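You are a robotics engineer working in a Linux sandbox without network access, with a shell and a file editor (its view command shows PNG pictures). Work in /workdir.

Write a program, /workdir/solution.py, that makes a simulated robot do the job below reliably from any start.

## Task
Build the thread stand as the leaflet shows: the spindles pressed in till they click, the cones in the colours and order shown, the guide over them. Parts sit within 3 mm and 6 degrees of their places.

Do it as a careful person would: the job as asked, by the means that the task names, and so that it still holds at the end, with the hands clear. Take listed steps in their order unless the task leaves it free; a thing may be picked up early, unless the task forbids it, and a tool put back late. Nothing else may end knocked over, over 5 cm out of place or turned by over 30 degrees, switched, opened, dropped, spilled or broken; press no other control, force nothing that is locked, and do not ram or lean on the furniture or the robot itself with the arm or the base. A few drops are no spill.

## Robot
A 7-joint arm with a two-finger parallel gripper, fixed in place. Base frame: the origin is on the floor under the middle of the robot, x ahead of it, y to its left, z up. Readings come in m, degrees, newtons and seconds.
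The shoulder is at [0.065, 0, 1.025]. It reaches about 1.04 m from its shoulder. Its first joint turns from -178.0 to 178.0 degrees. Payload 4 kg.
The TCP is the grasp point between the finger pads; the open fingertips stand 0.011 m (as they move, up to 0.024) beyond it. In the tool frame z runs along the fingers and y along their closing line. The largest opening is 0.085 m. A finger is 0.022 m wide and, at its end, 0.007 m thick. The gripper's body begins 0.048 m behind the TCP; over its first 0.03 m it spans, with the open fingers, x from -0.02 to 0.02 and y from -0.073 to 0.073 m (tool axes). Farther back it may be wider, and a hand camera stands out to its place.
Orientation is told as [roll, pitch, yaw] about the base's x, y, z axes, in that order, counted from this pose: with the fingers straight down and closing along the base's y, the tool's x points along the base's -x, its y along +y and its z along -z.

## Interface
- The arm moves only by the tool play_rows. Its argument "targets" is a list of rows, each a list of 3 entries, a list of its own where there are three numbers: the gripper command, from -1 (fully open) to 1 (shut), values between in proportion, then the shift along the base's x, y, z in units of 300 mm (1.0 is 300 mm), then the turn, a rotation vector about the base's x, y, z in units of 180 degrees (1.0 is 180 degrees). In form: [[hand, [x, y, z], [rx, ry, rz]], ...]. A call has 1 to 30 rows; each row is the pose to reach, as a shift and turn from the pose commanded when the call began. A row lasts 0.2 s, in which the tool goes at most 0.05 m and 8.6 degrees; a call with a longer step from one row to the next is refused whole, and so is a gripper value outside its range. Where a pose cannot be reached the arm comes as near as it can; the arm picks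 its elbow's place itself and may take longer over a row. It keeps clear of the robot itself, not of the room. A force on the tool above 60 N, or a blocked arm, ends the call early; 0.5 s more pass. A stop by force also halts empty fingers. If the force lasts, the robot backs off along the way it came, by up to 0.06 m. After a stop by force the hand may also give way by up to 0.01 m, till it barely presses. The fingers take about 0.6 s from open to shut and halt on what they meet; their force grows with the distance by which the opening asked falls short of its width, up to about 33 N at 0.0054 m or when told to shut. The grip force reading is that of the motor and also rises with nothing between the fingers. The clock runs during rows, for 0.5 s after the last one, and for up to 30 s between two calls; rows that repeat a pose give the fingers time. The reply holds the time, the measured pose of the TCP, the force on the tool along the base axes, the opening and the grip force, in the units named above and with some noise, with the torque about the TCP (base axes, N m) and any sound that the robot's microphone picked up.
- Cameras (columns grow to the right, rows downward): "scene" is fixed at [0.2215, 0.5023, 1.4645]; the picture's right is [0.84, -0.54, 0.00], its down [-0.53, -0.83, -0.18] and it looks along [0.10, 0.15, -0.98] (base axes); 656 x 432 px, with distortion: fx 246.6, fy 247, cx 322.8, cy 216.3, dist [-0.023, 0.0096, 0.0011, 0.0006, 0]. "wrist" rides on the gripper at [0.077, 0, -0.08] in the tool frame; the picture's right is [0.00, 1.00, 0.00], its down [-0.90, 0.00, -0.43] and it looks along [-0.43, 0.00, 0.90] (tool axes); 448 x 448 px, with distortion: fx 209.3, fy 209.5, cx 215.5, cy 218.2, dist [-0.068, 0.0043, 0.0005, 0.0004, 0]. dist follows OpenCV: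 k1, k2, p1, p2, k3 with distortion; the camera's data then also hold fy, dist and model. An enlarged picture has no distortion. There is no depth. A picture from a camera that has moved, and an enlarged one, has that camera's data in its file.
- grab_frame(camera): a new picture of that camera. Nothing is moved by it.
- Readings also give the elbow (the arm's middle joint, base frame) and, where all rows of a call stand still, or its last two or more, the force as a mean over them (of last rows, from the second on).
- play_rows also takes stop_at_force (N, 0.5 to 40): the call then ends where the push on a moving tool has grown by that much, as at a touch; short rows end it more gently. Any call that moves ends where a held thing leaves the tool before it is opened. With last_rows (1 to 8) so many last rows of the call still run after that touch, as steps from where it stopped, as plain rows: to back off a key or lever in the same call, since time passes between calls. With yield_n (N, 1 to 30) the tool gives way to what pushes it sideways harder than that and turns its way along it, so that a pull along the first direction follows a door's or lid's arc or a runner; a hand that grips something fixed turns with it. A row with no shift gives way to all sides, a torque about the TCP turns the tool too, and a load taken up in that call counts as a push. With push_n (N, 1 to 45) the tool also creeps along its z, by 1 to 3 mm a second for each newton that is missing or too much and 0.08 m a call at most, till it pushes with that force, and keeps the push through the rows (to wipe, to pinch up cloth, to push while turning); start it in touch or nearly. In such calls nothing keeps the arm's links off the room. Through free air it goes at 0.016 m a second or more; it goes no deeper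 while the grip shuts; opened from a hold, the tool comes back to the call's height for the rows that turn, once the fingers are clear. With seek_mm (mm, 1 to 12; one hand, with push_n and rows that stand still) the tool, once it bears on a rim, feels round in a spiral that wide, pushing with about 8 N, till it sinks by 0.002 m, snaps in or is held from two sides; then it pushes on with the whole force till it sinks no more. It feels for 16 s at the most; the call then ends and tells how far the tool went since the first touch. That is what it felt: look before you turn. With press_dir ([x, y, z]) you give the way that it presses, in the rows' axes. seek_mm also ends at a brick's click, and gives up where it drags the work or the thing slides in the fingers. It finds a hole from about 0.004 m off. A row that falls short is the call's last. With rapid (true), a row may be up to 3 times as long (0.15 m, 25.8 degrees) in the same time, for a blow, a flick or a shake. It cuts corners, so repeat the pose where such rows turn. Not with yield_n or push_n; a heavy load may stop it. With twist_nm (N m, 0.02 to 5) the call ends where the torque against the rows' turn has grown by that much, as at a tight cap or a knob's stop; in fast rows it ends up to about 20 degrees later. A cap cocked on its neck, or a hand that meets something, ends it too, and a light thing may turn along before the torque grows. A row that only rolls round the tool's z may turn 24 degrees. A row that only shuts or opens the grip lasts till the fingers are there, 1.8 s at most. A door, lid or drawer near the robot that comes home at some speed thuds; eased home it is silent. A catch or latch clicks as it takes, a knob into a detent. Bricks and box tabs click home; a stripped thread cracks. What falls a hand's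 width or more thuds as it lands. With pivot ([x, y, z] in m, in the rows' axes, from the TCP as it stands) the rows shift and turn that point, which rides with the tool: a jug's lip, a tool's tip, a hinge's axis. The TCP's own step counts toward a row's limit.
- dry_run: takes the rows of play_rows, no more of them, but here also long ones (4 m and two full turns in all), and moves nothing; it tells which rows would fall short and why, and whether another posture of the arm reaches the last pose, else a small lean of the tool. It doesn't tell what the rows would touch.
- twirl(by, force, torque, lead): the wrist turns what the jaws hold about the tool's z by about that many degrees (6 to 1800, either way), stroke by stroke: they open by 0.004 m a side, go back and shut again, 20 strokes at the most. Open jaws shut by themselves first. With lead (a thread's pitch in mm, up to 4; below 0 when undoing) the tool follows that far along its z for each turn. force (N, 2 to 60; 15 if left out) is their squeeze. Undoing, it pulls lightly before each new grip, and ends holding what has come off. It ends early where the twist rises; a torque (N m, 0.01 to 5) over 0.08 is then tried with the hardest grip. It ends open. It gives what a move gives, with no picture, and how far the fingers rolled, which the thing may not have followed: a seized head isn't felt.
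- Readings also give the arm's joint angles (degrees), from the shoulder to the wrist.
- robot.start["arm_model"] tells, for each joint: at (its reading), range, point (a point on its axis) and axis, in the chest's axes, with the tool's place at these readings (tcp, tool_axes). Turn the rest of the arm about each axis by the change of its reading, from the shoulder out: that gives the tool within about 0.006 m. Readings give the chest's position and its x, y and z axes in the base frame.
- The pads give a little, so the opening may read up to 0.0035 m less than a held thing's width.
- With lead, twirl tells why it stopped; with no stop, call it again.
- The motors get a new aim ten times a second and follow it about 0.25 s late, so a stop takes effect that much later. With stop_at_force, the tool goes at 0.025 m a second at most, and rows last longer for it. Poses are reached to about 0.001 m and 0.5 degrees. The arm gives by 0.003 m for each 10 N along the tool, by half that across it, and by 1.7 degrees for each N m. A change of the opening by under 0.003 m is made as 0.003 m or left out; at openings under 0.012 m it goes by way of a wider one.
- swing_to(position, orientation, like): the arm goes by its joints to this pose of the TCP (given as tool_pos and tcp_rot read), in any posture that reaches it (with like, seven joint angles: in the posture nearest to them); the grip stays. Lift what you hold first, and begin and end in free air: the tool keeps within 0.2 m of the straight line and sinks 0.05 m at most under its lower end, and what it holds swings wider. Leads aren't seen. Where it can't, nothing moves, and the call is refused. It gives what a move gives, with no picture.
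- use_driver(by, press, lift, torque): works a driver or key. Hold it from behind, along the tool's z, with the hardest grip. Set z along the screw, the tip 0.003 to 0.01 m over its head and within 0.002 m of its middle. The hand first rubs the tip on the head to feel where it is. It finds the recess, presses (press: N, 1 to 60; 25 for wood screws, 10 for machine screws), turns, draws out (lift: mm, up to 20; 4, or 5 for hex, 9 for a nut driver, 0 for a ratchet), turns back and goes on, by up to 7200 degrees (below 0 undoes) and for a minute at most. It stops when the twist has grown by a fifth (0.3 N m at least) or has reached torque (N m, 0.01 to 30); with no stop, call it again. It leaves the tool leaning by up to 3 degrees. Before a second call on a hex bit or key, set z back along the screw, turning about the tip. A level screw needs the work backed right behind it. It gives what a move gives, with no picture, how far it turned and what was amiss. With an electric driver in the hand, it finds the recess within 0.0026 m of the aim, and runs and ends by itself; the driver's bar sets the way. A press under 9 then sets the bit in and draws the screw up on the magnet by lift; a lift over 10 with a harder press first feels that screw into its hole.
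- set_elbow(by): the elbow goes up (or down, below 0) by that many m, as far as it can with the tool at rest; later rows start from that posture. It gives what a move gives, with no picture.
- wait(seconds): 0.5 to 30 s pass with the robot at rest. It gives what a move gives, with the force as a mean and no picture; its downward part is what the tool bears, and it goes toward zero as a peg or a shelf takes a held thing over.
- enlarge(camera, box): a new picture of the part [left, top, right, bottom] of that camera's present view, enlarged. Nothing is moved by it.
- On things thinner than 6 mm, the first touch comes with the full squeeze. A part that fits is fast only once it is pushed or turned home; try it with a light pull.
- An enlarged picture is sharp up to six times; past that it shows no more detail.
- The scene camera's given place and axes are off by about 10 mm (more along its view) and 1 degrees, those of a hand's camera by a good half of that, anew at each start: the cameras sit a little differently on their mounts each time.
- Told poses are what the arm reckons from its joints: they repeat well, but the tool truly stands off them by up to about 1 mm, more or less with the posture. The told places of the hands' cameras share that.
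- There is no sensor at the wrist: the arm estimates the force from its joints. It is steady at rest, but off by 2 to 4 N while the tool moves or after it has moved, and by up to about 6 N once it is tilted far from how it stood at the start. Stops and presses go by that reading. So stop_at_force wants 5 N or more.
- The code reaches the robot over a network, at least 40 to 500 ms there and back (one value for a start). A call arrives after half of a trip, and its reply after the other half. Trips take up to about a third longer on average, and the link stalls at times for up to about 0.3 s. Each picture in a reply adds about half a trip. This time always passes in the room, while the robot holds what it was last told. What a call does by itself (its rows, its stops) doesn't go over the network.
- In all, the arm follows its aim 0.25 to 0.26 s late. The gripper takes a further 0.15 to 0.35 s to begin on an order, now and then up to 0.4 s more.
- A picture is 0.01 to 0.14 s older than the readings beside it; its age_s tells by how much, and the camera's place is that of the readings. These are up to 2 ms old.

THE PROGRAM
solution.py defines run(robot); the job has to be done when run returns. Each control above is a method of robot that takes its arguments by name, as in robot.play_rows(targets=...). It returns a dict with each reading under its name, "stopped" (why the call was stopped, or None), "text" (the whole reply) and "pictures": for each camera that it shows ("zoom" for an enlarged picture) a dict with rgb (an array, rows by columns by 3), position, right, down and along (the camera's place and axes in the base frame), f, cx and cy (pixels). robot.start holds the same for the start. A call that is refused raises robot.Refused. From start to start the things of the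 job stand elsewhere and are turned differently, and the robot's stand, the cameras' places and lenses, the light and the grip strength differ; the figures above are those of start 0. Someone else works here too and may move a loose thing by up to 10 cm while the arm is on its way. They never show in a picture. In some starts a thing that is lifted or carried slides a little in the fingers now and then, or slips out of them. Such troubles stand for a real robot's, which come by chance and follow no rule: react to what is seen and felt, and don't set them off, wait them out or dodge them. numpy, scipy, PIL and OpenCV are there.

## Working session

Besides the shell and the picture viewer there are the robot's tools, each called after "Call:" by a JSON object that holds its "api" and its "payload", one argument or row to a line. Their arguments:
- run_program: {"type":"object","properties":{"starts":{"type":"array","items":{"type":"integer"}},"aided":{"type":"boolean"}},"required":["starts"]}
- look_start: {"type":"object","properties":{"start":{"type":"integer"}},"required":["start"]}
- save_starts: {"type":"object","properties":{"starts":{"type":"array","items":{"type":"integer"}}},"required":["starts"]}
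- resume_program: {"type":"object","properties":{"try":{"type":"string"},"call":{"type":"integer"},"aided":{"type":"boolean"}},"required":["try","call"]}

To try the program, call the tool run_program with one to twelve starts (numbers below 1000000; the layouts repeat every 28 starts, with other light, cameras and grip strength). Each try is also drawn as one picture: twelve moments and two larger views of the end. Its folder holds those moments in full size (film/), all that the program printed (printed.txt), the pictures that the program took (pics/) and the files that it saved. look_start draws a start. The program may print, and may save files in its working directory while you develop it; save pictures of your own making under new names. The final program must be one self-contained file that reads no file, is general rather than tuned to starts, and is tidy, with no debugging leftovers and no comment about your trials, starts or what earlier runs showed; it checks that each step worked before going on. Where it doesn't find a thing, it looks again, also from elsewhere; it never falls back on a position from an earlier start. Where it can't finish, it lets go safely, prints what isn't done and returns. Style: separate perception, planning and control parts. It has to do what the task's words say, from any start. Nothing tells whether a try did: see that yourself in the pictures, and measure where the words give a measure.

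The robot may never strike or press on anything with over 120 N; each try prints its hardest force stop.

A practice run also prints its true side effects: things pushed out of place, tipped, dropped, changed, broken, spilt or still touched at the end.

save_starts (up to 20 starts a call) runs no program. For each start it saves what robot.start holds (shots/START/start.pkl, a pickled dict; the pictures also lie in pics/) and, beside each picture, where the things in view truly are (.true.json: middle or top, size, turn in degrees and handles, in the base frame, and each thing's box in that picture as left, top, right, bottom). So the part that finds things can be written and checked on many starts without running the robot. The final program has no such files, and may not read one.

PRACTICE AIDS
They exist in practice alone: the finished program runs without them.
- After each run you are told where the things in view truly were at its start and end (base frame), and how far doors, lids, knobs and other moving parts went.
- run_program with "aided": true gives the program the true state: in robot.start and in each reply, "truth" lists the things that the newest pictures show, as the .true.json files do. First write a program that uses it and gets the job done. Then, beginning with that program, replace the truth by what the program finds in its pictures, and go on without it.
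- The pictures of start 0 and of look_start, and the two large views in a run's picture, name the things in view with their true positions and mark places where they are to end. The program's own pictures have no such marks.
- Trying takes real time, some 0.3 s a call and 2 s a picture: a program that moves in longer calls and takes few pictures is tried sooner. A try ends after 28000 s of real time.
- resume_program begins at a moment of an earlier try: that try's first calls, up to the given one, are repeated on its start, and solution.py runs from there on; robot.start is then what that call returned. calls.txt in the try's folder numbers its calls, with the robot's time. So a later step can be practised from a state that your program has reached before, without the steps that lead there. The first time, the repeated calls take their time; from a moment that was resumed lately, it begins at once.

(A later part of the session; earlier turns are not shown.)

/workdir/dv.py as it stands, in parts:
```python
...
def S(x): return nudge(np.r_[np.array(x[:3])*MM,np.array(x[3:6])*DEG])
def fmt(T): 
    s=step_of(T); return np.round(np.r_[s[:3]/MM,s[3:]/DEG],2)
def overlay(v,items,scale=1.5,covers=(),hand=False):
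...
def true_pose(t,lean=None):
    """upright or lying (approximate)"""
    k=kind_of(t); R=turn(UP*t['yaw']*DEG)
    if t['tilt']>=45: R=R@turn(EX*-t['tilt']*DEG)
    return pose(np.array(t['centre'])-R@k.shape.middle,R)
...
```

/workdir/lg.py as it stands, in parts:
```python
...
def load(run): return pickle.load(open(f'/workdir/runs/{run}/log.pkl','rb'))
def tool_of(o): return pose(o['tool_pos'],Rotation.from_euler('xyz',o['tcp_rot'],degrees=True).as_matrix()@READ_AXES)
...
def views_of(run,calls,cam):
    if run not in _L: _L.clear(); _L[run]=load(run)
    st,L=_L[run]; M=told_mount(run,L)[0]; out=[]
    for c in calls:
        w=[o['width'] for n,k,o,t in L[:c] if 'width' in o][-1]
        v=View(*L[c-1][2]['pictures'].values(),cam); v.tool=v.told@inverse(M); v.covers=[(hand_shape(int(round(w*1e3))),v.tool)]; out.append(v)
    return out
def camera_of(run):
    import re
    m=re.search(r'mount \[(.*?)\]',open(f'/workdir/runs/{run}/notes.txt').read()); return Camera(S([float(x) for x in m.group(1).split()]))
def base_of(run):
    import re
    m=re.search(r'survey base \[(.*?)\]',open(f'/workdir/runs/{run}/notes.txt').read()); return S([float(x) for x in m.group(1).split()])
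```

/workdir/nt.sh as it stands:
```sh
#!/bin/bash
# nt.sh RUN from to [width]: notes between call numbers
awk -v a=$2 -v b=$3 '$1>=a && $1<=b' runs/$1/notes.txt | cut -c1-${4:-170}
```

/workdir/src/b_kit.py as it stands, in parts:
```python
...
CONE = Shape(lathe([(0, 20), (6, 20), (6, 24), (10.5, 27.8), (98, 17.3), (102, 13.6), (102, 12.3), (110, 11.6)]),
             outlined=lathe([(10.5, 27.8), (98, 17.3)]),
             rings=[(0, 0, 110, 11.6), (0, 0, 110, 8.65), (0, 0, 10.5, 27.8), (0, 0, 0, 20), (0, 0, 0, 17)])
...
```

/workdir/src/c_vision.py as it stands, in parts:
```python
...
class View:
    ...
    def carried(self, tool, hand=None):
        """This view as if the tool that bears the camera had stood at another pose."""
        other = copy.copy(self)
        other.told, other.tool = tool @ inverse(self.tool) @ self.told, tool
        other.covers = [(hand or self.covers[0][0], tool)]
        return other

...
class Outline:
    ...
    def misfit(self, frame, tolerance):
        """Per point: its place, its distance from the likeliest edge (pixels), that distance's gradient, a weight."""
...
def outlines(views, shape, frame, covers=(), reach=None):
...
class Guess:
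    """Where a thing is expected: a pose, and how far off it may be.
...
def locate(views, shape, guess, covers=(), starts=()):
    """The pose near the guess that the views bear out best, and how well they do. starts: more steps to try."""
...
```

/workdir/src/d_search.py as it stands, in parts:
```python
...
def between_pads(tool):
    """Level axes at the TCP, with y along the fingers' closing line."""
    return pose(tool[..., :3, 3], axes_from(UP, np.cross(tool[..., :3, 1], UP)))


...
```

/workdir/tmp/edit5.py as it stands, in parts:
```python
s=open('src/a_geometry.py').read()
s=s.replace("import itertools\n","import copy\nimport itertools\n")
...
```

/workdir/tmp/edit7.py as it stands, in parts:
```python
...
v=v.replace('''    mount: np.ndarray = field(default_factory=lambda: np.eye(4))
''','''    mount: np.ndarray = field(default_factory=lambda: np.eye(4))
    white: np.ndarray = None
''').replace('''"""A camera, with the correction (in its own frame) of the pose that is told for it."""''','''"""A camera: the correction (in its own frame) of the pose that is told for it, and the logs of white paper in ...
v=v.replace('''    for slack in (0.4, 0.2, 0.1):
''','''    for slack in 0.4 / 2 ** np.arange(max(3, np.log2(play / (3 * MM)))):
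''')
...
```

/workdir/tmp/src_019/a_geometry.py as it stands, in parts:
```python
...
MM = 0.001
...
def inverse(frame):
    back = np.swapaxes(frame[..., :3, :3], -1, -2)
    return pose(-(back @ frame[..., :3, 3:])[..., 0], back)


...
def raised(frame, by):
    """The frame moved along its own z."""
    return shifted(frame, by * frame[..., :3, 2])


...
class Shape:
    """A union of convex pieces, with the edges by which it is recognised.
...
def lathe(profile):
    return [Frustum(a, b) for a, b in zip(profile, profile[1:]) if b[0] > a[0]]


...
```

```bash
cd /workdir && cat > tmp/z2.py <<'EOF'
from lg import *
st,L=load('020_start18'); base=base_of('020_start18')
for c in (303,310,315,321,338):
    n,k,o,t=L[c-1]; print(c,o['text'][:900]); T=inverse(base)@tool_of(o); print(T.round(3)); print()
cam=camera_of('020_start18')
vs=views_of('020_start18',[301,302,313,319],cam)
cam=camera_of('020_start8')
vs+=views_of('020_start8',[273,274,278,279],cam)
ims=[overlay(v,[],1.0) for v in vs]
cv2.imwrite('tmp/z2.png',np.vstack([np.hstack(ims[:4]),np.hstack(ims[4:])]))
EOF
./py tmp/z2.py
```

```text
303 time_s: 656.6
tool_pos: [0.1601, 0.549, 0.7992]
tcp_rot: [0.3, 45.3, -135.2]
wrist_force: [0.5, -3.7, 2.5]
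wrist_torque: [-0.23, -0.07, 0.4]
width: 0.0411
grip_force: 0.1
joint angles: [92.0, 46.8, -8.7, 115.8, 107.8, 42.8, -152.8]
elbow: [0.0549, 0.306, 1.314]
joints allow a turn about the tool's z of: [30.0, -150.0]
chest position: [-0.0001, 0.0001, 1.0247]
chest axes: [[1.0, 0.0, 0.0], [0.0, 1.0, 0.0], [0.0, 0.0, 1.0]]
stopped in row 4: the force on the tool changed by as much as was asked; the commanded pose now lies on the row's line, as far along as the tool got
[[ 0.    1.    0.01 -0.03]
 [ 0.7  -0.01  0.71 -0.15]
 [ 0.71  0.   -0.7   0.05]
 [ 0.    0.    0.    1.  ]]

310 time_s: 679.8
tool_pos: [0.1614, 0.5501, 0.7995]
tcp_rot: [0.0, 44.7, -135.3]
wrist_force: [0.6, -3.1, 2.0]
wrist_torque: [0.0, -0.14, 0.55]
width: 0.0411
grip_force: 0.3
joint angles: [80.6, 49.3, -24.5, 115.1, 108.4, 52.5, -147.1]
elbow: [0.1181, 0.3121, 1.3011]
joints allow a turn about the tool's z of: [30.0, -260.0]
chest position: [-0.0001, 0.0001, 1.0247]
chest axes: [[1.0, 0.0, 0.0], [0.0, 1.0, 0.0], [0.0, 0.0, 1.0]]
stopped in row 4: the force on the tool changed by as much as was asked; the commanded pose now lies on the row's line, as far along as the tool got
[[ 0.    1.    0.   -0.03]
 [ 0.71 -0.01  0.7  -0.15]
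 [ 0.7   0.   -0.71  0.05]
 [ 0.    0.    0.    1.  ]]

315 time_s: 694.5
tool_pos: [0.1733, 0.5615, 0.8005]
tcp_rot: [0.2, 21.1, -135.3]
wrist_force: [0.5, -2.7, 2.5]
wrist_torque: [0.03, 0.08, 0.29]
width: 0.0411
grip_force: 0.2
joint angles: [62.2, 50.4, -39.4, 96.9, 69.9, 46.5, -95.1]
elbow: [0.2159, 0.2811, 1.2961]
joints allow a turn about the tool's z of: [160.0, -270.0]
chest position: [-0.0001, 0.0001, 1.0247]
chest axes: [[1.0, 0.0, 0.0], [0.0, 1.0, 0.0], [0.0, 0.0, 1.0]]
stopped in row 5: the force on the tool changed by as much as was asked; the commanded pose now lies on the row's line, as far along as the tool got
[[ 0.01  1.    0.01 -0.03]
 [ 0.93 -0.01  0.36 -0.14]
 [ 0.36  0.   -0.93  0.05]
 [ 0.    0.    0.    1.  ]]

321 time_s: 722.8
tool_pos: [0.181, 0.5678, 0.7819]
tcp_rot: [0.2, -12.0, 44.7]
wrist_force: [1.9, -1.1, 3.1]
wrist_torque: [-0.05, -0.01, 0.4]
width: 0.0411
grip_force: 0.0
joint angles: [49.5, 67.7, -66.5, 87.2, 77.7, 68.2, 92.7]
elbow: [0.3189, 0.288, 1.19]
joints allow a turn about the tool's z of: [350.0, -80.0]
chest position: [-0.0001, 0.0001, 1.0247]
chest axes: [[1.0, 0.0, 0.0], [0.0, 1.0, 0.0], [0.0, 0.0, 1.0]]
[[-0.01 -1.   -0.   -0.02]
 [-0.98  0.01  0.21 -0.13]
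 [-0.21  0.   -0.98  0.03]
 [ 0.    0.    0.    1.  ]]

338 time_s: 759.2
tool_pos: [0.0801, 0.6967, 0.7763]
tcp_rot: [0.3, 50.5, -135.1]
wrist_force: [2.3, -3.9, 2.7]
wrist_torque: [0.2, 0.38, 0.77]
width: 0.0416
grip_force: 0.0
joint angles: [85.2, 68.8, -38.9, 82.5, 106.9, 69.6, -128.4]
elbow: [0.0989, 0.389, 1.181]
joints allow a turn about the tool's z of: [50.0, -300.0]
chest position: [-0.0001, 0.0001, 1.0247]
chest axes: [[1.0, 0.0, 0.0], [0.0, 1.0, 0.0], [0.0, 0.0, 1.0]]
[[ 0.    1.    0.01 -0.19]
 [ 0.64 -0.01  0.77 -0.11]
 [ 0.77  0.   -0.64  0.03]
 [ 0.    0.    0.    1.  ]]
```

View /workdir/tmp/z2.png

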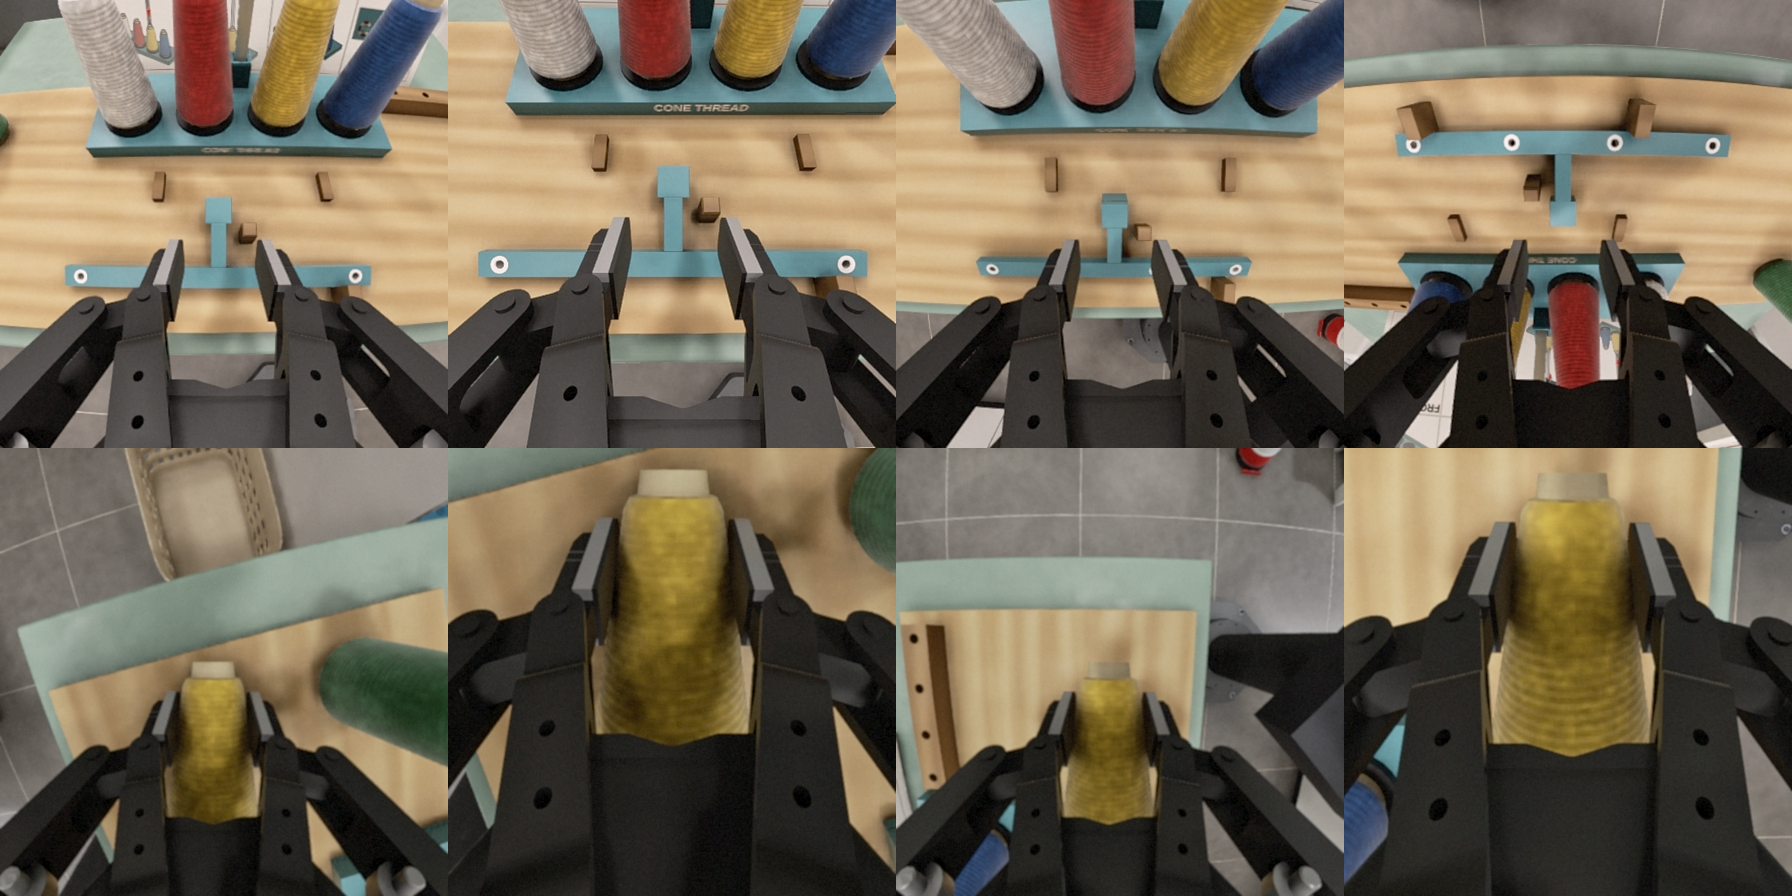

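```bash
cd /workdir && cat > tmp/z3.py <<'EOF'
from lg import *
import b_kit
run='020_start8'; cam=camera_of(run); base=base_of(run)
v0=views_of(run,[273,274],cam); v1=views_of(run,[278,279],cam)
part=base@S([-225.0,-133.1,28.5,66.1,-86.7,-75.9])
P=CONE.pieces
def mk(extra): return Shape(P,outlined=CONE.outlined,rings=list(CONE.rings[:,0]/MM)+extra)
ims=[]
for sh in (CONE,mk([(0,0,102,12.5)])):
    fr,b=locate(v0,sh,Guess(part,(1.5,1.5,.5,1,2,5),between_pads(v0[-1].tool))); held=inverse(v0[-1].tool)@fr; print('grip',b,fmt(inverse(part)@fr))
    tool=v1[-1].tool; views=[v.carried(tool) for v in v1]; exp=tool@held; pads=between_pads(tool)
    a=locate(views,sh,Guess(exp,(0.25,0.4,7,0.7,2,0.7),pads)); s=locate(views,sh,Guess(exp,(6,2,10,3,20,3),pads))
    for r in (a,s): print(r[1],fmt(inverse(pads)@r[0]@inverse(exp)@pads))
    ims.append(np.hstack([overlay(v0[1],[(sh,fr)],1.3),overlay(views[1],[(sh,a[0])],1.3),overlay(views[1],[(sh,s[0])],1.3)]))
cv2.imwrite('tmp/z2.png',np.vstack(ims))
EOF
./py tmp/z3.py
```

```text
grip 0.8030647423483088 [-0.38 -1.73  2.   -1.44  0.38 -0.04]
0.5670703075138095 [ 0.01 -0.09  0.9  -0.03 -0.1  -0.21]
0.7215264132431786 [ 7.04 -0.03  8.06  0.11 -4.52 -0.63]
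grip 0.7228016661923593 [-0.33 -1.79  2.   -1.51  0.31 -0.03]
0.5593697878390667 [ 0.06 -0.13  1.34 -0.06  0.18 -0.15]
0.603358926627142 [ 7.   -0.1   8.17  0.08 -4.56 -0.48]
```

View /workdir/tmp/z2.png

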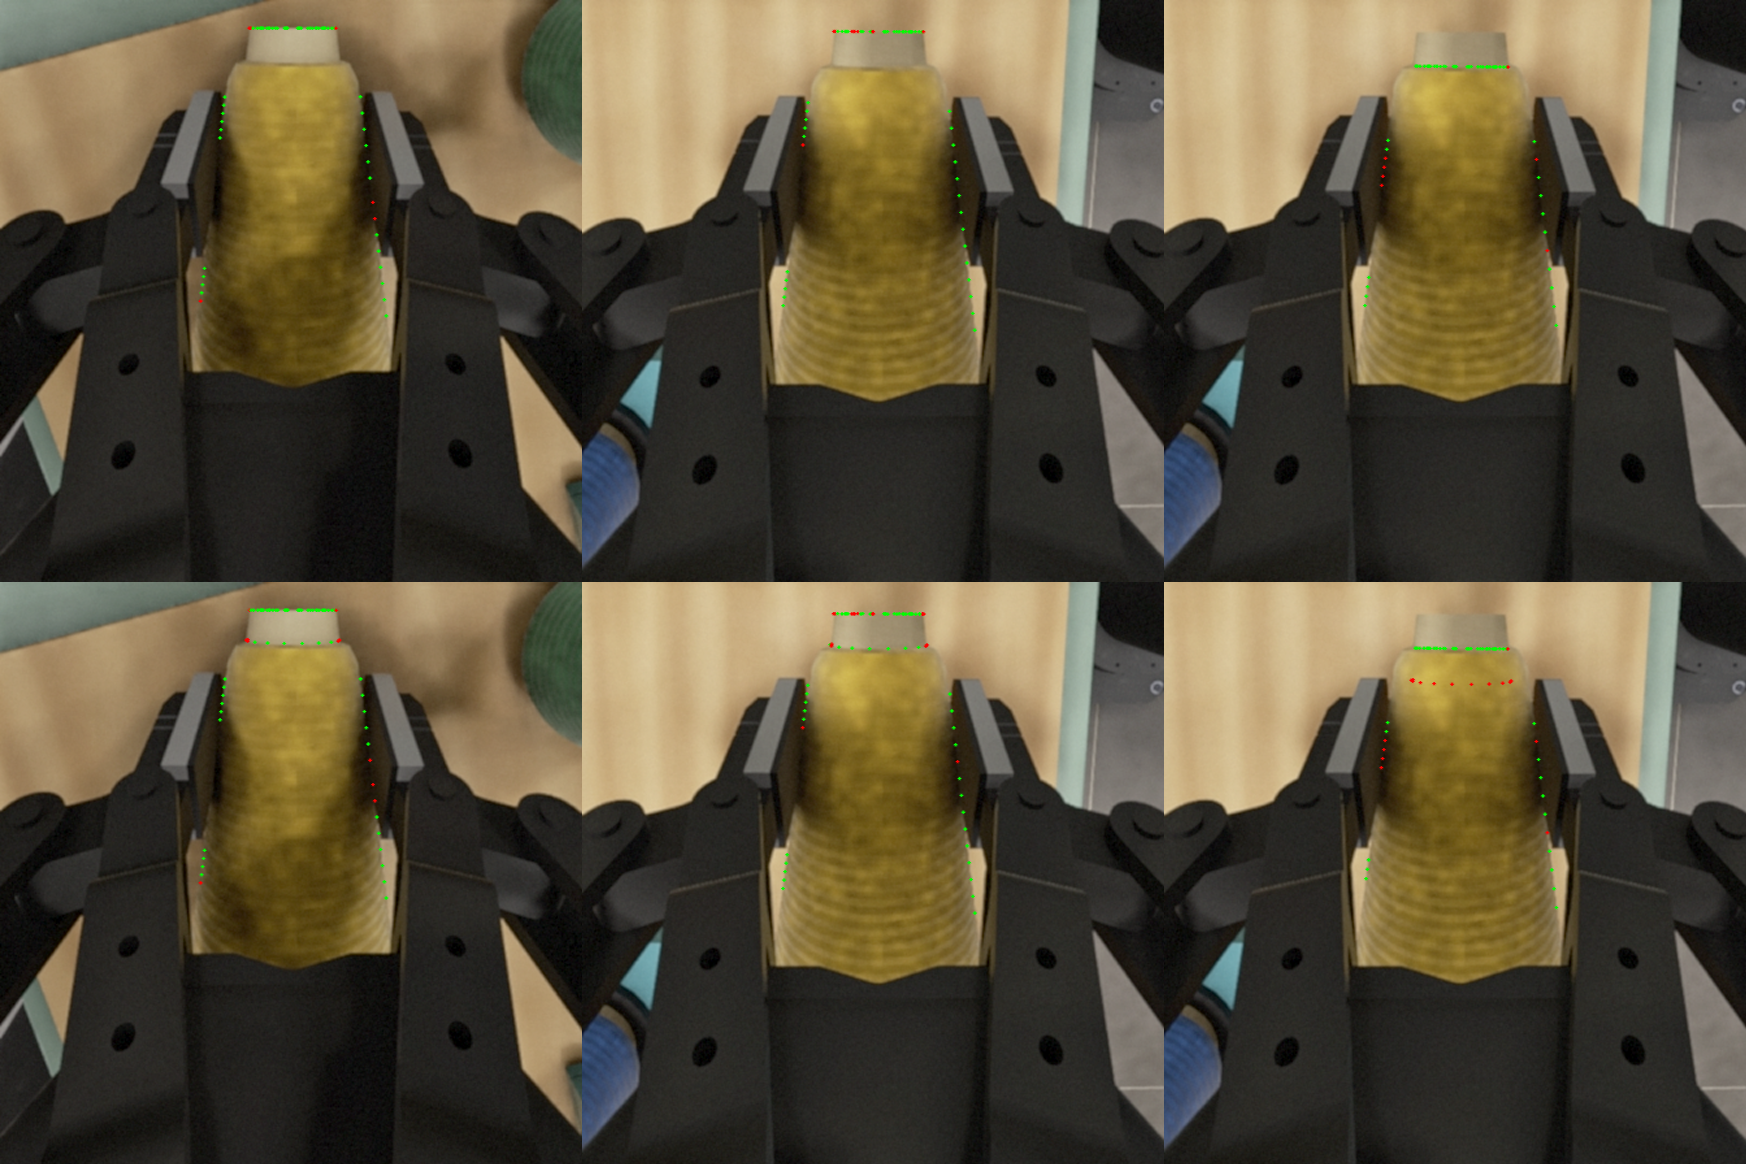

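```bash
cd /workdir && cat > tmp/z4.py <<'EOF'
from lg import *
import re
P=CONE.pieces
def mk(extra,out=[]): return Shape(P,outlined=CONE.outlined+out,rings=list(CONE.rings[:,0]/MM)+extra)
rows=[];ims=[]
for run in ['020_start8','020_start9','020_start18','020_start5']:
    cam=camera_of(run); base=base_of(run); st,L=load(run)
    for line in open(f'runs/{run}/notes.txt'):
        m=re.match(r'\s*(\d+)\s+(sits (\w+) cone \[|relocate cone)',line)
        if not m: continue
        c=int(m.group(1))
        if L[c-1][0]!='enlarge' or L[c-2][0]!='grab_frame': continue
        vs=views_of(run,[c-1,c],cam); T=vs[-1].tool; tr=L[c-2][2]['truth']; tr=tr['things'] if isinstance(tr,dict) else tr
        t=min([t for t in tr if 'thread cone' in t['name']],key=lambda t:np.linalg.norm(np.array(t['centre'])-raised(T,.09)[:3,3]))
        if t['tilt']>5: continue
        f0=true_pose(t); g=Guess(f0,(2.5,2.5,2,1,1,.1),f0)
        fr,b=locate(vs,CONE,g)
        sc={}
        for z,r in itertools.product((101,101.5,102,102.5,103),(12.0,12.4,12.8,13.2)):
            sh=Shape(P,rings=[(0,0,z,r)]); o=outlines(vs[1:],sh,fr,reach=1.5*MM)
            if o: e=o[0].misfit(fr,0.4*MM); sc[z,r]=(e[3].mean())
        best=max(sc,key=sc.get) if sc else None
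        f2,b2=locate(vs,mk([(0,0,102,12.4)]),g)
        f3,b3=locate(vs,mk([(0,0,102,12.4)],lathe([(102,12.3),(110,11.6)])),g)
        print(run[4:],c,t['name'][:6],best,'%.2f %.2f %.2f'%(b,b2,b3),fmt(inverse(fr)@f2)[:5],fmt(inverse(fr)@f3)[:5],flush=True)
        if len(ims)<8 and 'sits' in line: ims.append(overlay(vs[1],[(mk([(0,0,102,12.4)]),f2)],1.0))
cv2.imwrite('tmp/z2.png',np.vstack([np.hstack(ims[:4]),np.hstack(ims[4:8])]))
EOF
./py tmp/z4.py
```

```text
start8 103 red th None 0.00 0.00 0.00 [0. 0. 0. 0. 0.] [0. 0. 0. 0. 0.]
start8 125 yellow None 0.00 0.00 0.00 [0. 0. 0. 0. 0.] [0. 0. 0. 0. 0.]
start8 149 yellow None 0.00 0.00 0.00 [0. 0. 0. 0. 0.] [0. 0. 0. 0. 0.]
start8 170 yellow None 0.71 0.71 0.71 [-0.04 -0.07  0.04 -0.04  0.01] [-0.04 -0.07  0.04 -0.04  0.01]
start8 191 white  (102, 12.4) 0.94 0.91 0.90 [-0.03  0.06  0.15  0.05  0.  ] [-0.16  0.22 -0.18  0.13  0.08]
start8 209 white  (102.5, 12.4) 0.93 0.90 0.89 [-0.04  0.03  0.23  0.02  0.01] [ 0.06 -0.04  0.03 -0.01 -0.04]
start8 212 yellow (102, 12.4) 0.92 0.93 0.93 [-0.08 -0.06  0.01 -0.03  0.04] [-0.27  1.49 -0.35  0.75  0.13]
start8 228 blue t (102, 12.4) 0.96 0.96 0.97 [ 0.02  0.    0.02  0.01 -0.01] [ 0.04  0.01  0.19  0.   -0.03]
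start8 246 blue t (103, 12.0) 0.95 0.94 0.95 [ 0.12  0.03 -1.28  0.37  0.21] [ 0.14 -0.08 -1.27  0.31  0.2 ]
start8 249 red th (102, 12.4) 0.90 0.92 0.92 [ 0.38 -0.21 -0.23 -0.12 -0.21] [ 0.38 -0.21 -0.23 -0.12 -0.21]
start8 267 red th (102, 12.4) 0.97 0.97 0.97 [-0.12 -0.01 -0.8  -0.03  0.06] [-0.12 -0.01 -0.8  -0.03  0.06]
start9 104 blue t None 0.87 0.87 0.87 [0. 0. 0. 0. 0.] [0. 0. 0. 0. 0.]
start9 104 blue t None 0.87 0.87 0.87 [0. 0. 0. 0. 0.] [0. 0. 0. 0. 0.]
start9 111 blue t None 0.00 0.00 0.00 [0. 0. 0. 0. 0.] [0. 0. 0. 0. 0.]
start9 132 blue t None 0.00 0.00 0.00 [0. 0. 0. 0. 0.] [0. 0. 0. 0. 0.]
start9 153 blue t None 0.00 0.00 0.00 [0. 0. 0. 0. 0.] [0. 0. 0. 0. 0.]
start9 174 blue t None 0.00 0.00 0.00 [0. 0. 0. 0. 0.] [0. 0. 0. 0. 0.]
start9 195 white  (102.5, 12.4) 0.95 0.93 0.93 [-0.12 -0.11  0.63 -0.11  0.05] [-0.04 -0.06  0.52 -0.08  0.02]
start9 213 white  (102.5, 12.4) 0.94 0.90 0.90 [-0.2  -0.21  0.52 -0.11  0.04] [-0.24 -0.22  0.56 -0.12  0.09]
start9 216 blue t (102, 12.4) 0.96 0.96 0.96 [ 0.02  0.03 -0.64  0.09 -0.08] [ 0.05  0.03 -0.82  0.11 -0.1 ]
start9 234 blue t (102, 12.4) 0.94 0.94 0.94 [-0.   -0.04 -0.47  0.02 -0.06] [ 0.01 -0.04 -0.52  0.03 -0.07]
start9 237 yellow (102, 12.4) 0.93 0.94 0.94 [ 0.15  0.08 -0.11  0.05 -0.07] [ 0.15  0.08 -0.13  0.05 -0.07]
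start9 255 yellow (102, 12.4) 0.97 0.97 0.97 [ 0.    0.07 -0.83  0.12  0.07] [-0.    0.07 -0.85  0.12  0.08]
start9 294 red th (102, 12.8) 0.77 0.75 0.73 [-0.55 -0.06 -0.02 -0.    0.17] [ 0.07 -0.02  0.1  -0.17  0.36]
start9 297 red th (102, 12.4) 0.91 0.92 0.92 [-0.08 -0.02 -1.04 -0.08  0.15] [-0.15  0.07 -1.03 -0.04  0.18]
start9 315 red th (102, 12.4) 0.98 0.98 0.98 [ 0.04 -0.05 -0.62 -0.07  0.05] [ 0.06 -0.04 -0.55 -0.06  0.04]
start18 104 blue t None 0.00 0.00 0.00 [0. 0. 0. 0. 0.] [0. 0. 0. 0. 0.]
start18 125 blue t None 0.00 0.00 0.00 [0. 0. 0. 0. 0.] [0. 0. 0. 0. 0.]
start18 146 yellow None 0.00 0.00 0.00 [0. 0. 0. 0. 0.] [0. 0. 0. 0. 0.]
start18 167 yellow None 0.00 0.00 0.00 [0. 0. 0. 0. 0.] [0. 0. 0. 0. 0.]
start18 188 yellow (102, 12.4) 0.95 0.95 0.95 [ 0.09  0.01  0.06 -0.   -0.04] [ 0.09  0.01  0.06  0.   -0.05]
start18 206 yellow (102, 12.4) 0.96 0.96 0.96 [-0.03  0.01 -0.28  0.03  0.05] [-0.03  0.   -0.27  0.03  0.05]
start18 209 blue t (102, 12.4) 0.96 0.97 0.97 [ 0.    0.02  0.01 -0.02 -0.03] [ 0.03  0.   -0.04 -0.02 -0.05]
start18 227 blue t (102, 12.4) 0.96 0.96 0.96 [ 0.    0.13 -0.5   0.04 -0.05] [-0.01  0.13 -0.46  0.04 -0.05]
start18 232 white  (103, 12.4) 0.92 0.89 0.89 [ 0.06 -0.09 -0.24 -0.04  0.  ] [ 0.02 -0.02 -0.17 -0.01  0.02]
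start18 250 white  (103, 12.4) 0.90 0.86 0.86 [ 0.04  0.11  0.7   0.05 -0.01] [ 0.07  0.1   0.74  0.02 -0.05]
start18 253 red th (102, 12.4) 0.88 0.89 0.90 [ 0.1   0.06  0.26  0.07 -0.03] [ 0.08  0.06  0.38  0.08 -0.01]
start18 271 red th (102.5, 12.4) 0.96 0.96 0.97 [ 0.02  0.03  0.17  0.03 -0.01] [ 0.03  0.03  0.26  0.04 -0.01]
start5 103 yellow None 0.00 0.00 0.00 [0. 0. 0. 0. 0.] [0. 0. 0. 0. 0.]
start5 125 yellow None 0.00 0.00 0.00 [0. 0. 0. 0. 0.] [0. 0. 0. 0. 0.]
start5 146 yellow None 0.00 0.00 0.00 [0. 0. 0. 0. 0.] [0. 0. 0. 0. 0.]
start5 169 yellow None 0.00 0.00 0.00 [0. 0. 0. 0. 0.] [0. 0. 0. 0. 0.]
start5 190 red th (102, 12.4) 0.92 0.93 0.93 [-0.01 -0.01 -0.07  0.02  0.01] [-0.   -0.04  0.09 -0.01  0.01]
start5 208 red th (102, 12.4) 0.96 0.97 0.97 [-0.   -0.05 -0.04 -0.01  0.01] [-0.01 -0.12 -0.02 -0.05  0.02]
start5 211 blue t (102, 12.4) 0.96 0.96 0.97 [ 0.04  0.03 -0.23  0.05 -0.01] [ 0.04  0.03 -0.13  0.04 -0.01]
start5 229 blue t (102, 12.0) 0.96 0.95 0.95 [-0.76  0.84 -0.24  0.5   0.41] [-0.14  0.07 -1.2   0.3   0.33]
start5 232 white  (103, 12.4) 0.94 0.92 0.92 [ 0.07 -0.08  0.37 -0.04 -0.04] [ 0.12 -0.16  0.35 -0.1  -0.08]
start5 250 white  (102.5, 12.4) 0.94 0.91 0.91 [ 0.07 -0.01  0.39 -0.   -0.05] [-0.1   0.1   0.13  0.05  0.04]
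start5 253 yellow (102, 12.4) 0.95 0.95 0.95 [ 0.07  0.06 -0.18  0.05 -0.01] [ 0.04  0.03 -0.16  0.03 -0.  ]
start5 271 yellow (102, 12.4) 0.97 0.97 0.97 [-0.12 -0.12 -0.44 -0.01  0.12] [-0.11 -0.1  -0.51 -0.    0.12]
```

View /workdir/tmp/z2.png

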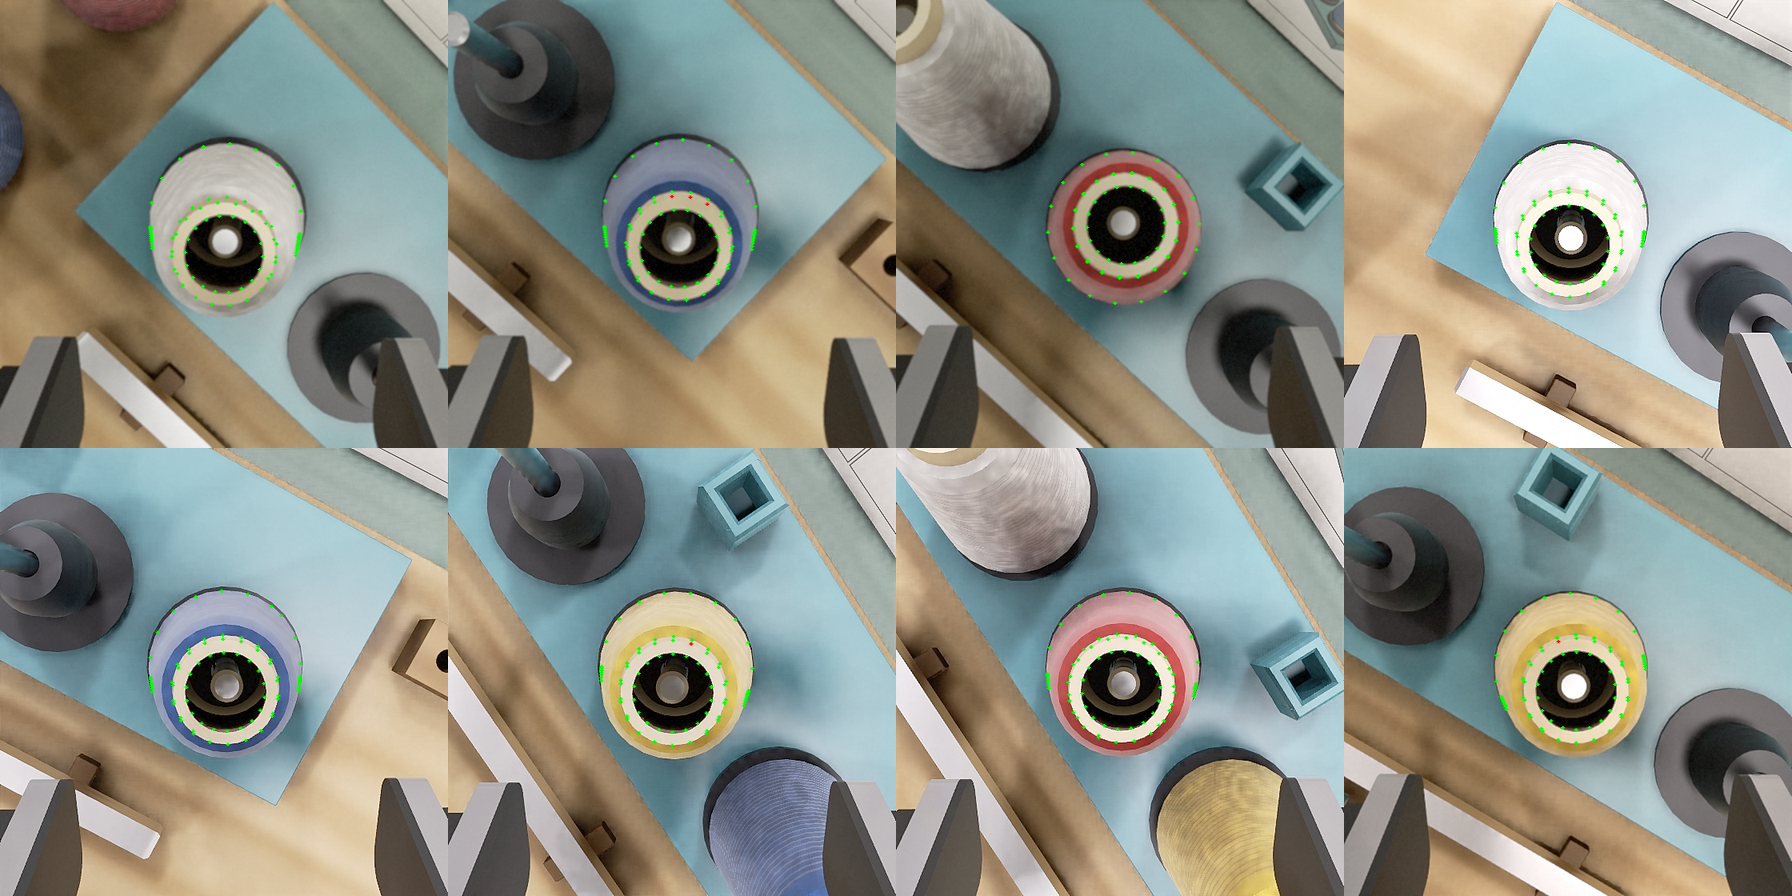

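```bash
cd /workdir && ./py lg.py 020_start9 312 320 80; ./py - <<'EOF'
from lg import *
st,L=load('020_start9')
for c in (314,316,317,318):
    n,k,o,t=L[c-1]; print(c,n,o.get('joint angles'),k.get('like'))
EOF
sed -n 312,320p runs/020_start9/calls.txt; ./nt.sh 020_start2 284 330 220; ./nt.sh 020_start9 252 316 220;  ./nt.sh 020_start9 100 112 420
```

```text
312 play_ t792.2 r3950 12 [  -0.3   -0.4 -114.9] {'stop_at_force': 7} p [356.7 546.1 863.1] e [ 0.2 -0.1 16.6] [-0.  -0.1  0.1] F [-1. -1.  1.] w40.0  stopped in row 12: the force on the tool changed by as much as was asked; the co
313 play_ t795.1 r3965 7 [  6.  -23.7  65.6]  p [363.  522.5 928.2] e [ 0.3  0.1 -0.5] [ 0.1 -0.1 -0. ] F [-2. -1.  0.] w54.0  
314 grab_frame r3967
315 enlarge r3969
316 play_ t801.8 r3983 11 [ -61.8 -106.8  180.8]  p [ 300.4  415.4 1109.7] e [-0.4 -0.2  0.2] [-0.1  0.2 -0.1] F [-1. -1.  0.] w85.2  
317 play_ t804.7 r3992 2 [ 0.1  0.  -0.1]  p [ 300.6  415.5 1109.6] e [-0.4 -0.1  0.2] [-0.1  0.2 -0.1] F [-2. -1. -0.] w85.2  
318 swing t821.8 r4029 0   p [ 300.   416.2 1109.5] e [-1.   0.6  0.1] [ 0.   0.1 -0.1] F [-0. -0.  1.] w85.2  
319 play_ t825.3 r4037 13 [-109.9   39.6  -38.6]  p [ 190.7  456.1 1071.6] e [0.6 0.3 0.7] [ 0.1 -0.2 -0.1] F [-0. -2. -0.] w85.2  
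320 enlarge r4039
314 grab_frame None None
316 play_rows [90.7, 29.0, 56.4, 66.7, 156.1, -95.8, -159.7] None
317 play_rows [91.4, 29.5, 58.3, 66.7, 155.1, -96.2, -158.9] None
318 swing_to [35.7, 29.0, -44.9, 64.3, 20.1, 94.0, -14.7] [35.65120353568337, 29.175964610876644, -45.14870975508418, 64.09046873719355, 20.26984720627049, 94.14365050316057, -14.775587548998256]
312 792.2 s play_rows
313 795.1 s play_rows
314 795.6 s grab_frame
315 796.2 s enlarge
316 801.8 s play_rows
317 804.7 s play_rows
318 821.8 s swing_to
319 825.3 s play_rows
320 825.7 s enlarge
 284 lower off [-0.2 -0.1 -0.6 -0.1 0.1 -0.1] F [ 1.9 -2.5 -1.3]  stopped in row 12: t
 284 insert off [-0.2 -0.1 -0.6 -0.1 0.1 -0.1] F [ 1.9 -2.5 -1.3] 
 287   locate_seated cone 0.97 d[0.1 -1.0 0.8 -0.0 0.0 -0.0]
 287   locate_seated cone 0.97 d[0.1 -0.9 0.1 -0.0 0.0 0.0]
 287   sits red cone [0.1 -0.9 0.1 -0.0 0.0 0.0] True
 287 deliver done
 287 plan yellow cone c11.1 o7 take[-62.2 -141.2 29.6 -170.4 55.1 4.2] leave[-300.5 -119.7 43.9 -39.7 -96.2 -32.2] PARK
 291   relocate cone 0.75 d[-1.0 1.7 4.6 -2.3 -0.3 0.6]
 295   locate_gripped cone 0.62 d[-0.6 0.8 0.1 0.3 2.1 0.7]
 296 take width 50.4
 300   locate_in_hand cone 0.70 d[0.1 -0.5 -0.5 -0.1 -1.6 0.2]
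 300 measure_load 2.1 w50.4
 300   track_base base 0.00 d[0.0 -0.0 -0.0 0.0 0.0 -0.0]
 302 lower off [0.2 0.3 -1.7 -0.1 -0.1 -0.1] F [ 0.8 -1.6  1.5]  stopped in row 8: th
 305   relocate cone 0.81 d[-1.4 0.1 -1.3 2.2 0.8 0.0]
 305 deliver done
 305 plan yellow cone c0.2 o20 take[-305.5 -116.4 87.0 -61.3 -149.1 -10.8] leave[39.9 -16.6 111.8 -41.6 -155.1 -7.3] 
 308   relocate cone 0.90 d[0.9 -8.0 1.6 0.3 -0.1 -0.0]
 308 take SETBACK a part isn't where it was
 308 plan yellow cone c0.2 o20 take[-298.6 -120.7 88.5 -41.2 -155.2 -7.3] leave[39.9 -16.6 111.8 -41.6 -155.1 -7.3] 
 311   relocate cone 0.94 d[-0.0 -0.2 0.5 0.2 -0.0 -0.0]
 315   locate_gripped cone 0.82 d[0.2 -1.0 0.1 0.1 -0.0 0.3]
 316 take width 39.3
 319   locate_in_hand cone 0.89 d[-0.2 -0.0 0.3 -0.0 0.1 -0.0]
 319 measure_load 0.5 w39.3
 319   track_base base 0.86 d[-0.6 0.2 -1.6 -0.0 -0.0 0.1]
 324   locate_in_hand cone 0.91 d[-0.2 0.0 0.4 0.1 0.1 -0.0]
 324 measure_load 0.2 w39.3
 324   locate_mouth spindle 0.82 d[0.1 -0.1 0.8 -0.0 0.1 -0.0]
 326 lower off [-0.1 0.5 0.6 -0.0 -0.2 0.1] F [ 1.  -2.6  0.7]  stopped in row 12: t
 326 insert off [-0.1 0.5 0.6 -0.0 -0.2 0.1] F [ 1.  -2.6  0.7] 
 329   locate_seated cone 0.96 d[0.0 0.3 1.7 -0.1 0.0 0.0]
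 329   locate_seated cone 0.96 d[0.1 0.3 0.1 0.1 0.1 0.0]
 329   sits yellow cone [0.1 0.3 0.1 0.1 0.1 0.0] True
 329 deliver done
 252 lower off [0.6 0.4 1.6 -0.1 0.1 0.2] F [-0.4 -1.   0.9]  stopped in row 12: t
 252 insert off [0.6 0.4 1.6 -0.1 0.1 0.2] F [-0.4 -1.   0.9] 
 255   locate_seated cone 0.97 d[0.2 0.4 2.0 0.1 0.0 0.0]
 255   locate_seated cone 0.96 d[0.3 0.3 0.1 0.1 0.1 0.0]
 255   sits yellow cone [0.3 0.3 0.1 0.1 0.1 0.0] True
 255 deliver done
 255 plan red cone c9.9 o20 take[-281.9 153.9 20.0 -98.9 -109.2 -35.0] leave[247.3 -136.0 29.5 170.7 -0.0 57.1] PARK
 258   relocate cone 0.79 d[-0.7 -1.0 -0.6 -1.2 1.0 0.4]
 262   locate_gripped cone 0.91 d[-0.7 -0.6 -0.0 -0.1 -1.2 0.0]
 263 take width 46.4
 264 WATCH
 266   locate_in_hand cone 0.88 d[-0.0 0.0 0.1 0.0 -0.2 -0.0]
 266 measure_load 0.3 w46.4
 267 WATCH
 269   locate_in_hand cone 0.91 d[-0.0 0.0 0.1 0.0 -0.2 -0.0]
 269 measure_load 0.0 w46.4
 272   locate_in_hand cone 0.87 d[-0.0 0.1 -0.6 0.0 0.2 0.1]
 272 measure_load 1.1 w46.4
 272   track_base base 0.97 d[0.9 0.2 0.6 0.0 0.0 0.0]
 274 lower off [-0.3 0.2 -0.8 0.3 0.2 0.0] F [-0.3 -0.3  0.9]  stopped in row 8: th
 277   relocate cone 0.75 d[0.0 -0.3 0.4 -0.0 -0.0 -0.0]
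 277 deliver done
 277 plan red cone c6.6 o20 take[-234.4 -118.8 29.5 66.7 165.0 11.1] leave[248.4 -147.4 78.5 -42.7 -73.9 -49.1] PARK
 280   relocate cone 0.77 d[0.1 0.1 -1.4 0.5 -0.0 -0.3]
 284   locate_gripped cone 0.80 d[0.2 -0.5 0.0 -0.2 -0.3 0.7]
 285 take width 40.4
 289   locate_in_hand cone 0.84 d[0.1 0.0 -0.0 -0.1 0.1 -0.0]
 289 measure_load 0.1 w40.4
 289   track_base base 0.80 d[-0.7 -0.1 0.8 -0.0 0.0 0.1]
 291 lower off [-0.3 0.2 0.0 0.1 0.0 -0.1] F [-2.6  0.4  0.5]  stopped in row 8: th
 294   relocate cone 0.80 d[-0.9 -1.5 -0.2 -0.5 0.1 0.0]
 294 deliver done
 294 plan red cone c0.2 o20 take[245.8 -142.6 89.8 -61.9 -148.8 -10.9] leave[-33.7 -16.6 112.9 -41.6 -155.1 -7.3] 
 297   relocate cone 0.90 d[-0.1 -0.0 1.7 -0.0 0.1 -0.0]
 301   locate_gripped cone 0.80 d[-0.3 -0.7 -0.0 0.4 -0.5 2.5]
 302 take width 40.0
 305   locate_in_hand cone 0.83 d[-0.1 -0.1 0.7 0.0 -0.0 0.0]
 305 measure_load 0.7 w40.0
 305   track_base base 0.86 d[0.6 -0.5 -0.6 -0.0 0.0 -0.1]
 310   locate_in_hand cone 0.86 d[-0.0 -0.1 0.3 0.1 0.0 0.0]
 310 measure_load 0.4 w40.0
 310   locate_mouth spindle 0.84 d[-0.2 0.0 0.2 -0.0 0.0 -0.0]
 312 lower off [-0.3 -0.2 0.8 0.1 -0.1 0.2] F [-0.7 -1.1  1.4]  stopped in row 12: t
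 312 insert off [-0.3 -0.2 0.8 0.1 -0.1 0.2] F [-0.7 -1.1  1.4] 
 315   locate_seated cone 0.98 d[0.0 -0.4 1.0 -0.1 -0.0 0.0]
 315   locate_seated cone 0.97 d[-0.0 -0.5 0.1 -0.0 0.1 0.0]
 315   sits red cone [-0.0 -0.5 0.1 -0.0 0.1 0.0] True
 315 deliver done
 316 repose SETBACK the robot refused a move (it found no way there; nothing moved)
 316 inspect SETBACK the robot refused a move (it found no way there; nothing moved)
 101 deliver done
 101 plan black cone holder c0.5 o20 take[217.2 -72.2 31.9 -53.7 -137.4 -16.4] leave[115.5 -19.5 49.5 -56.5 -136.4 -17.3] 
 104   relocate cone holder 0.01 d[1.9 1.9 0.2 0.0 0.2 -0.0]
 104   relocate cone holder -0.03 d[-0.4 -2.7 0.1 -0.9 -2.0 -0.0]
 104   vanished cone holder 0.00 d[2.1 2.0 0.2 -0.0 0.0 -0.0]
 104 take SETBACK a part isn't where it was
 108   locate_seated cone holder -0.06 d[0.2 0.4 -0.1 -0.2 0.1 0.0]
 108   locate_seated cone holder 0.05 d[-3.1 -2.7 0.5 1.7 -2.0 0.0]
 108   locate_seated cone holder 0.08 d[-2.9 -5.7 -1.4 3.1 -1.5 -0.0]
 108   locate_seated cone holder -0.08 d[-0.7 -1.6 -0.4 1.0 -0.4 0.0]
 108 search whim[-119.7 -91.8 13.7 69.2 69.2 69.3] teag[0.2 -141.8 6.1 -0.0 -0.0 -0.1] blac[300.5 -167.9 0.3 -0.0 -0.0 -43.7] blac[204.2 -181.9 -0.3 -0.0 -0.0 45.3] blac[313.1 86.4 -3.9 0.2 -16.6 -178.1] redc[-276.8 98.8 16.4 6.4 -129.9 -118.9] yelc[-230.1 -194.9 0.9 -0.0 -0.0 44.5] grec[-294.4 -18.4 0.1 -0.0 -0.0 51.0] bluc[-213.6 -91.0 -0.3 -0.0 -0.0 50.1] whic[-294.6 -122.8 1.2 -0.0 -0.0 44.5] blac[296.1 -65.2 -0.
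 108 plan black cone holder c0.5 o20 take[300.7 -69.7 30.8 -56.2 -136.5 -17.2] leave[115.5 -19.5 49.5 -56.5 -136.4 -17.3] 
 111   relocate cone holder 0.91 d[-0.0 -0.2 0.9 0.1 0.0 -0.0]
```

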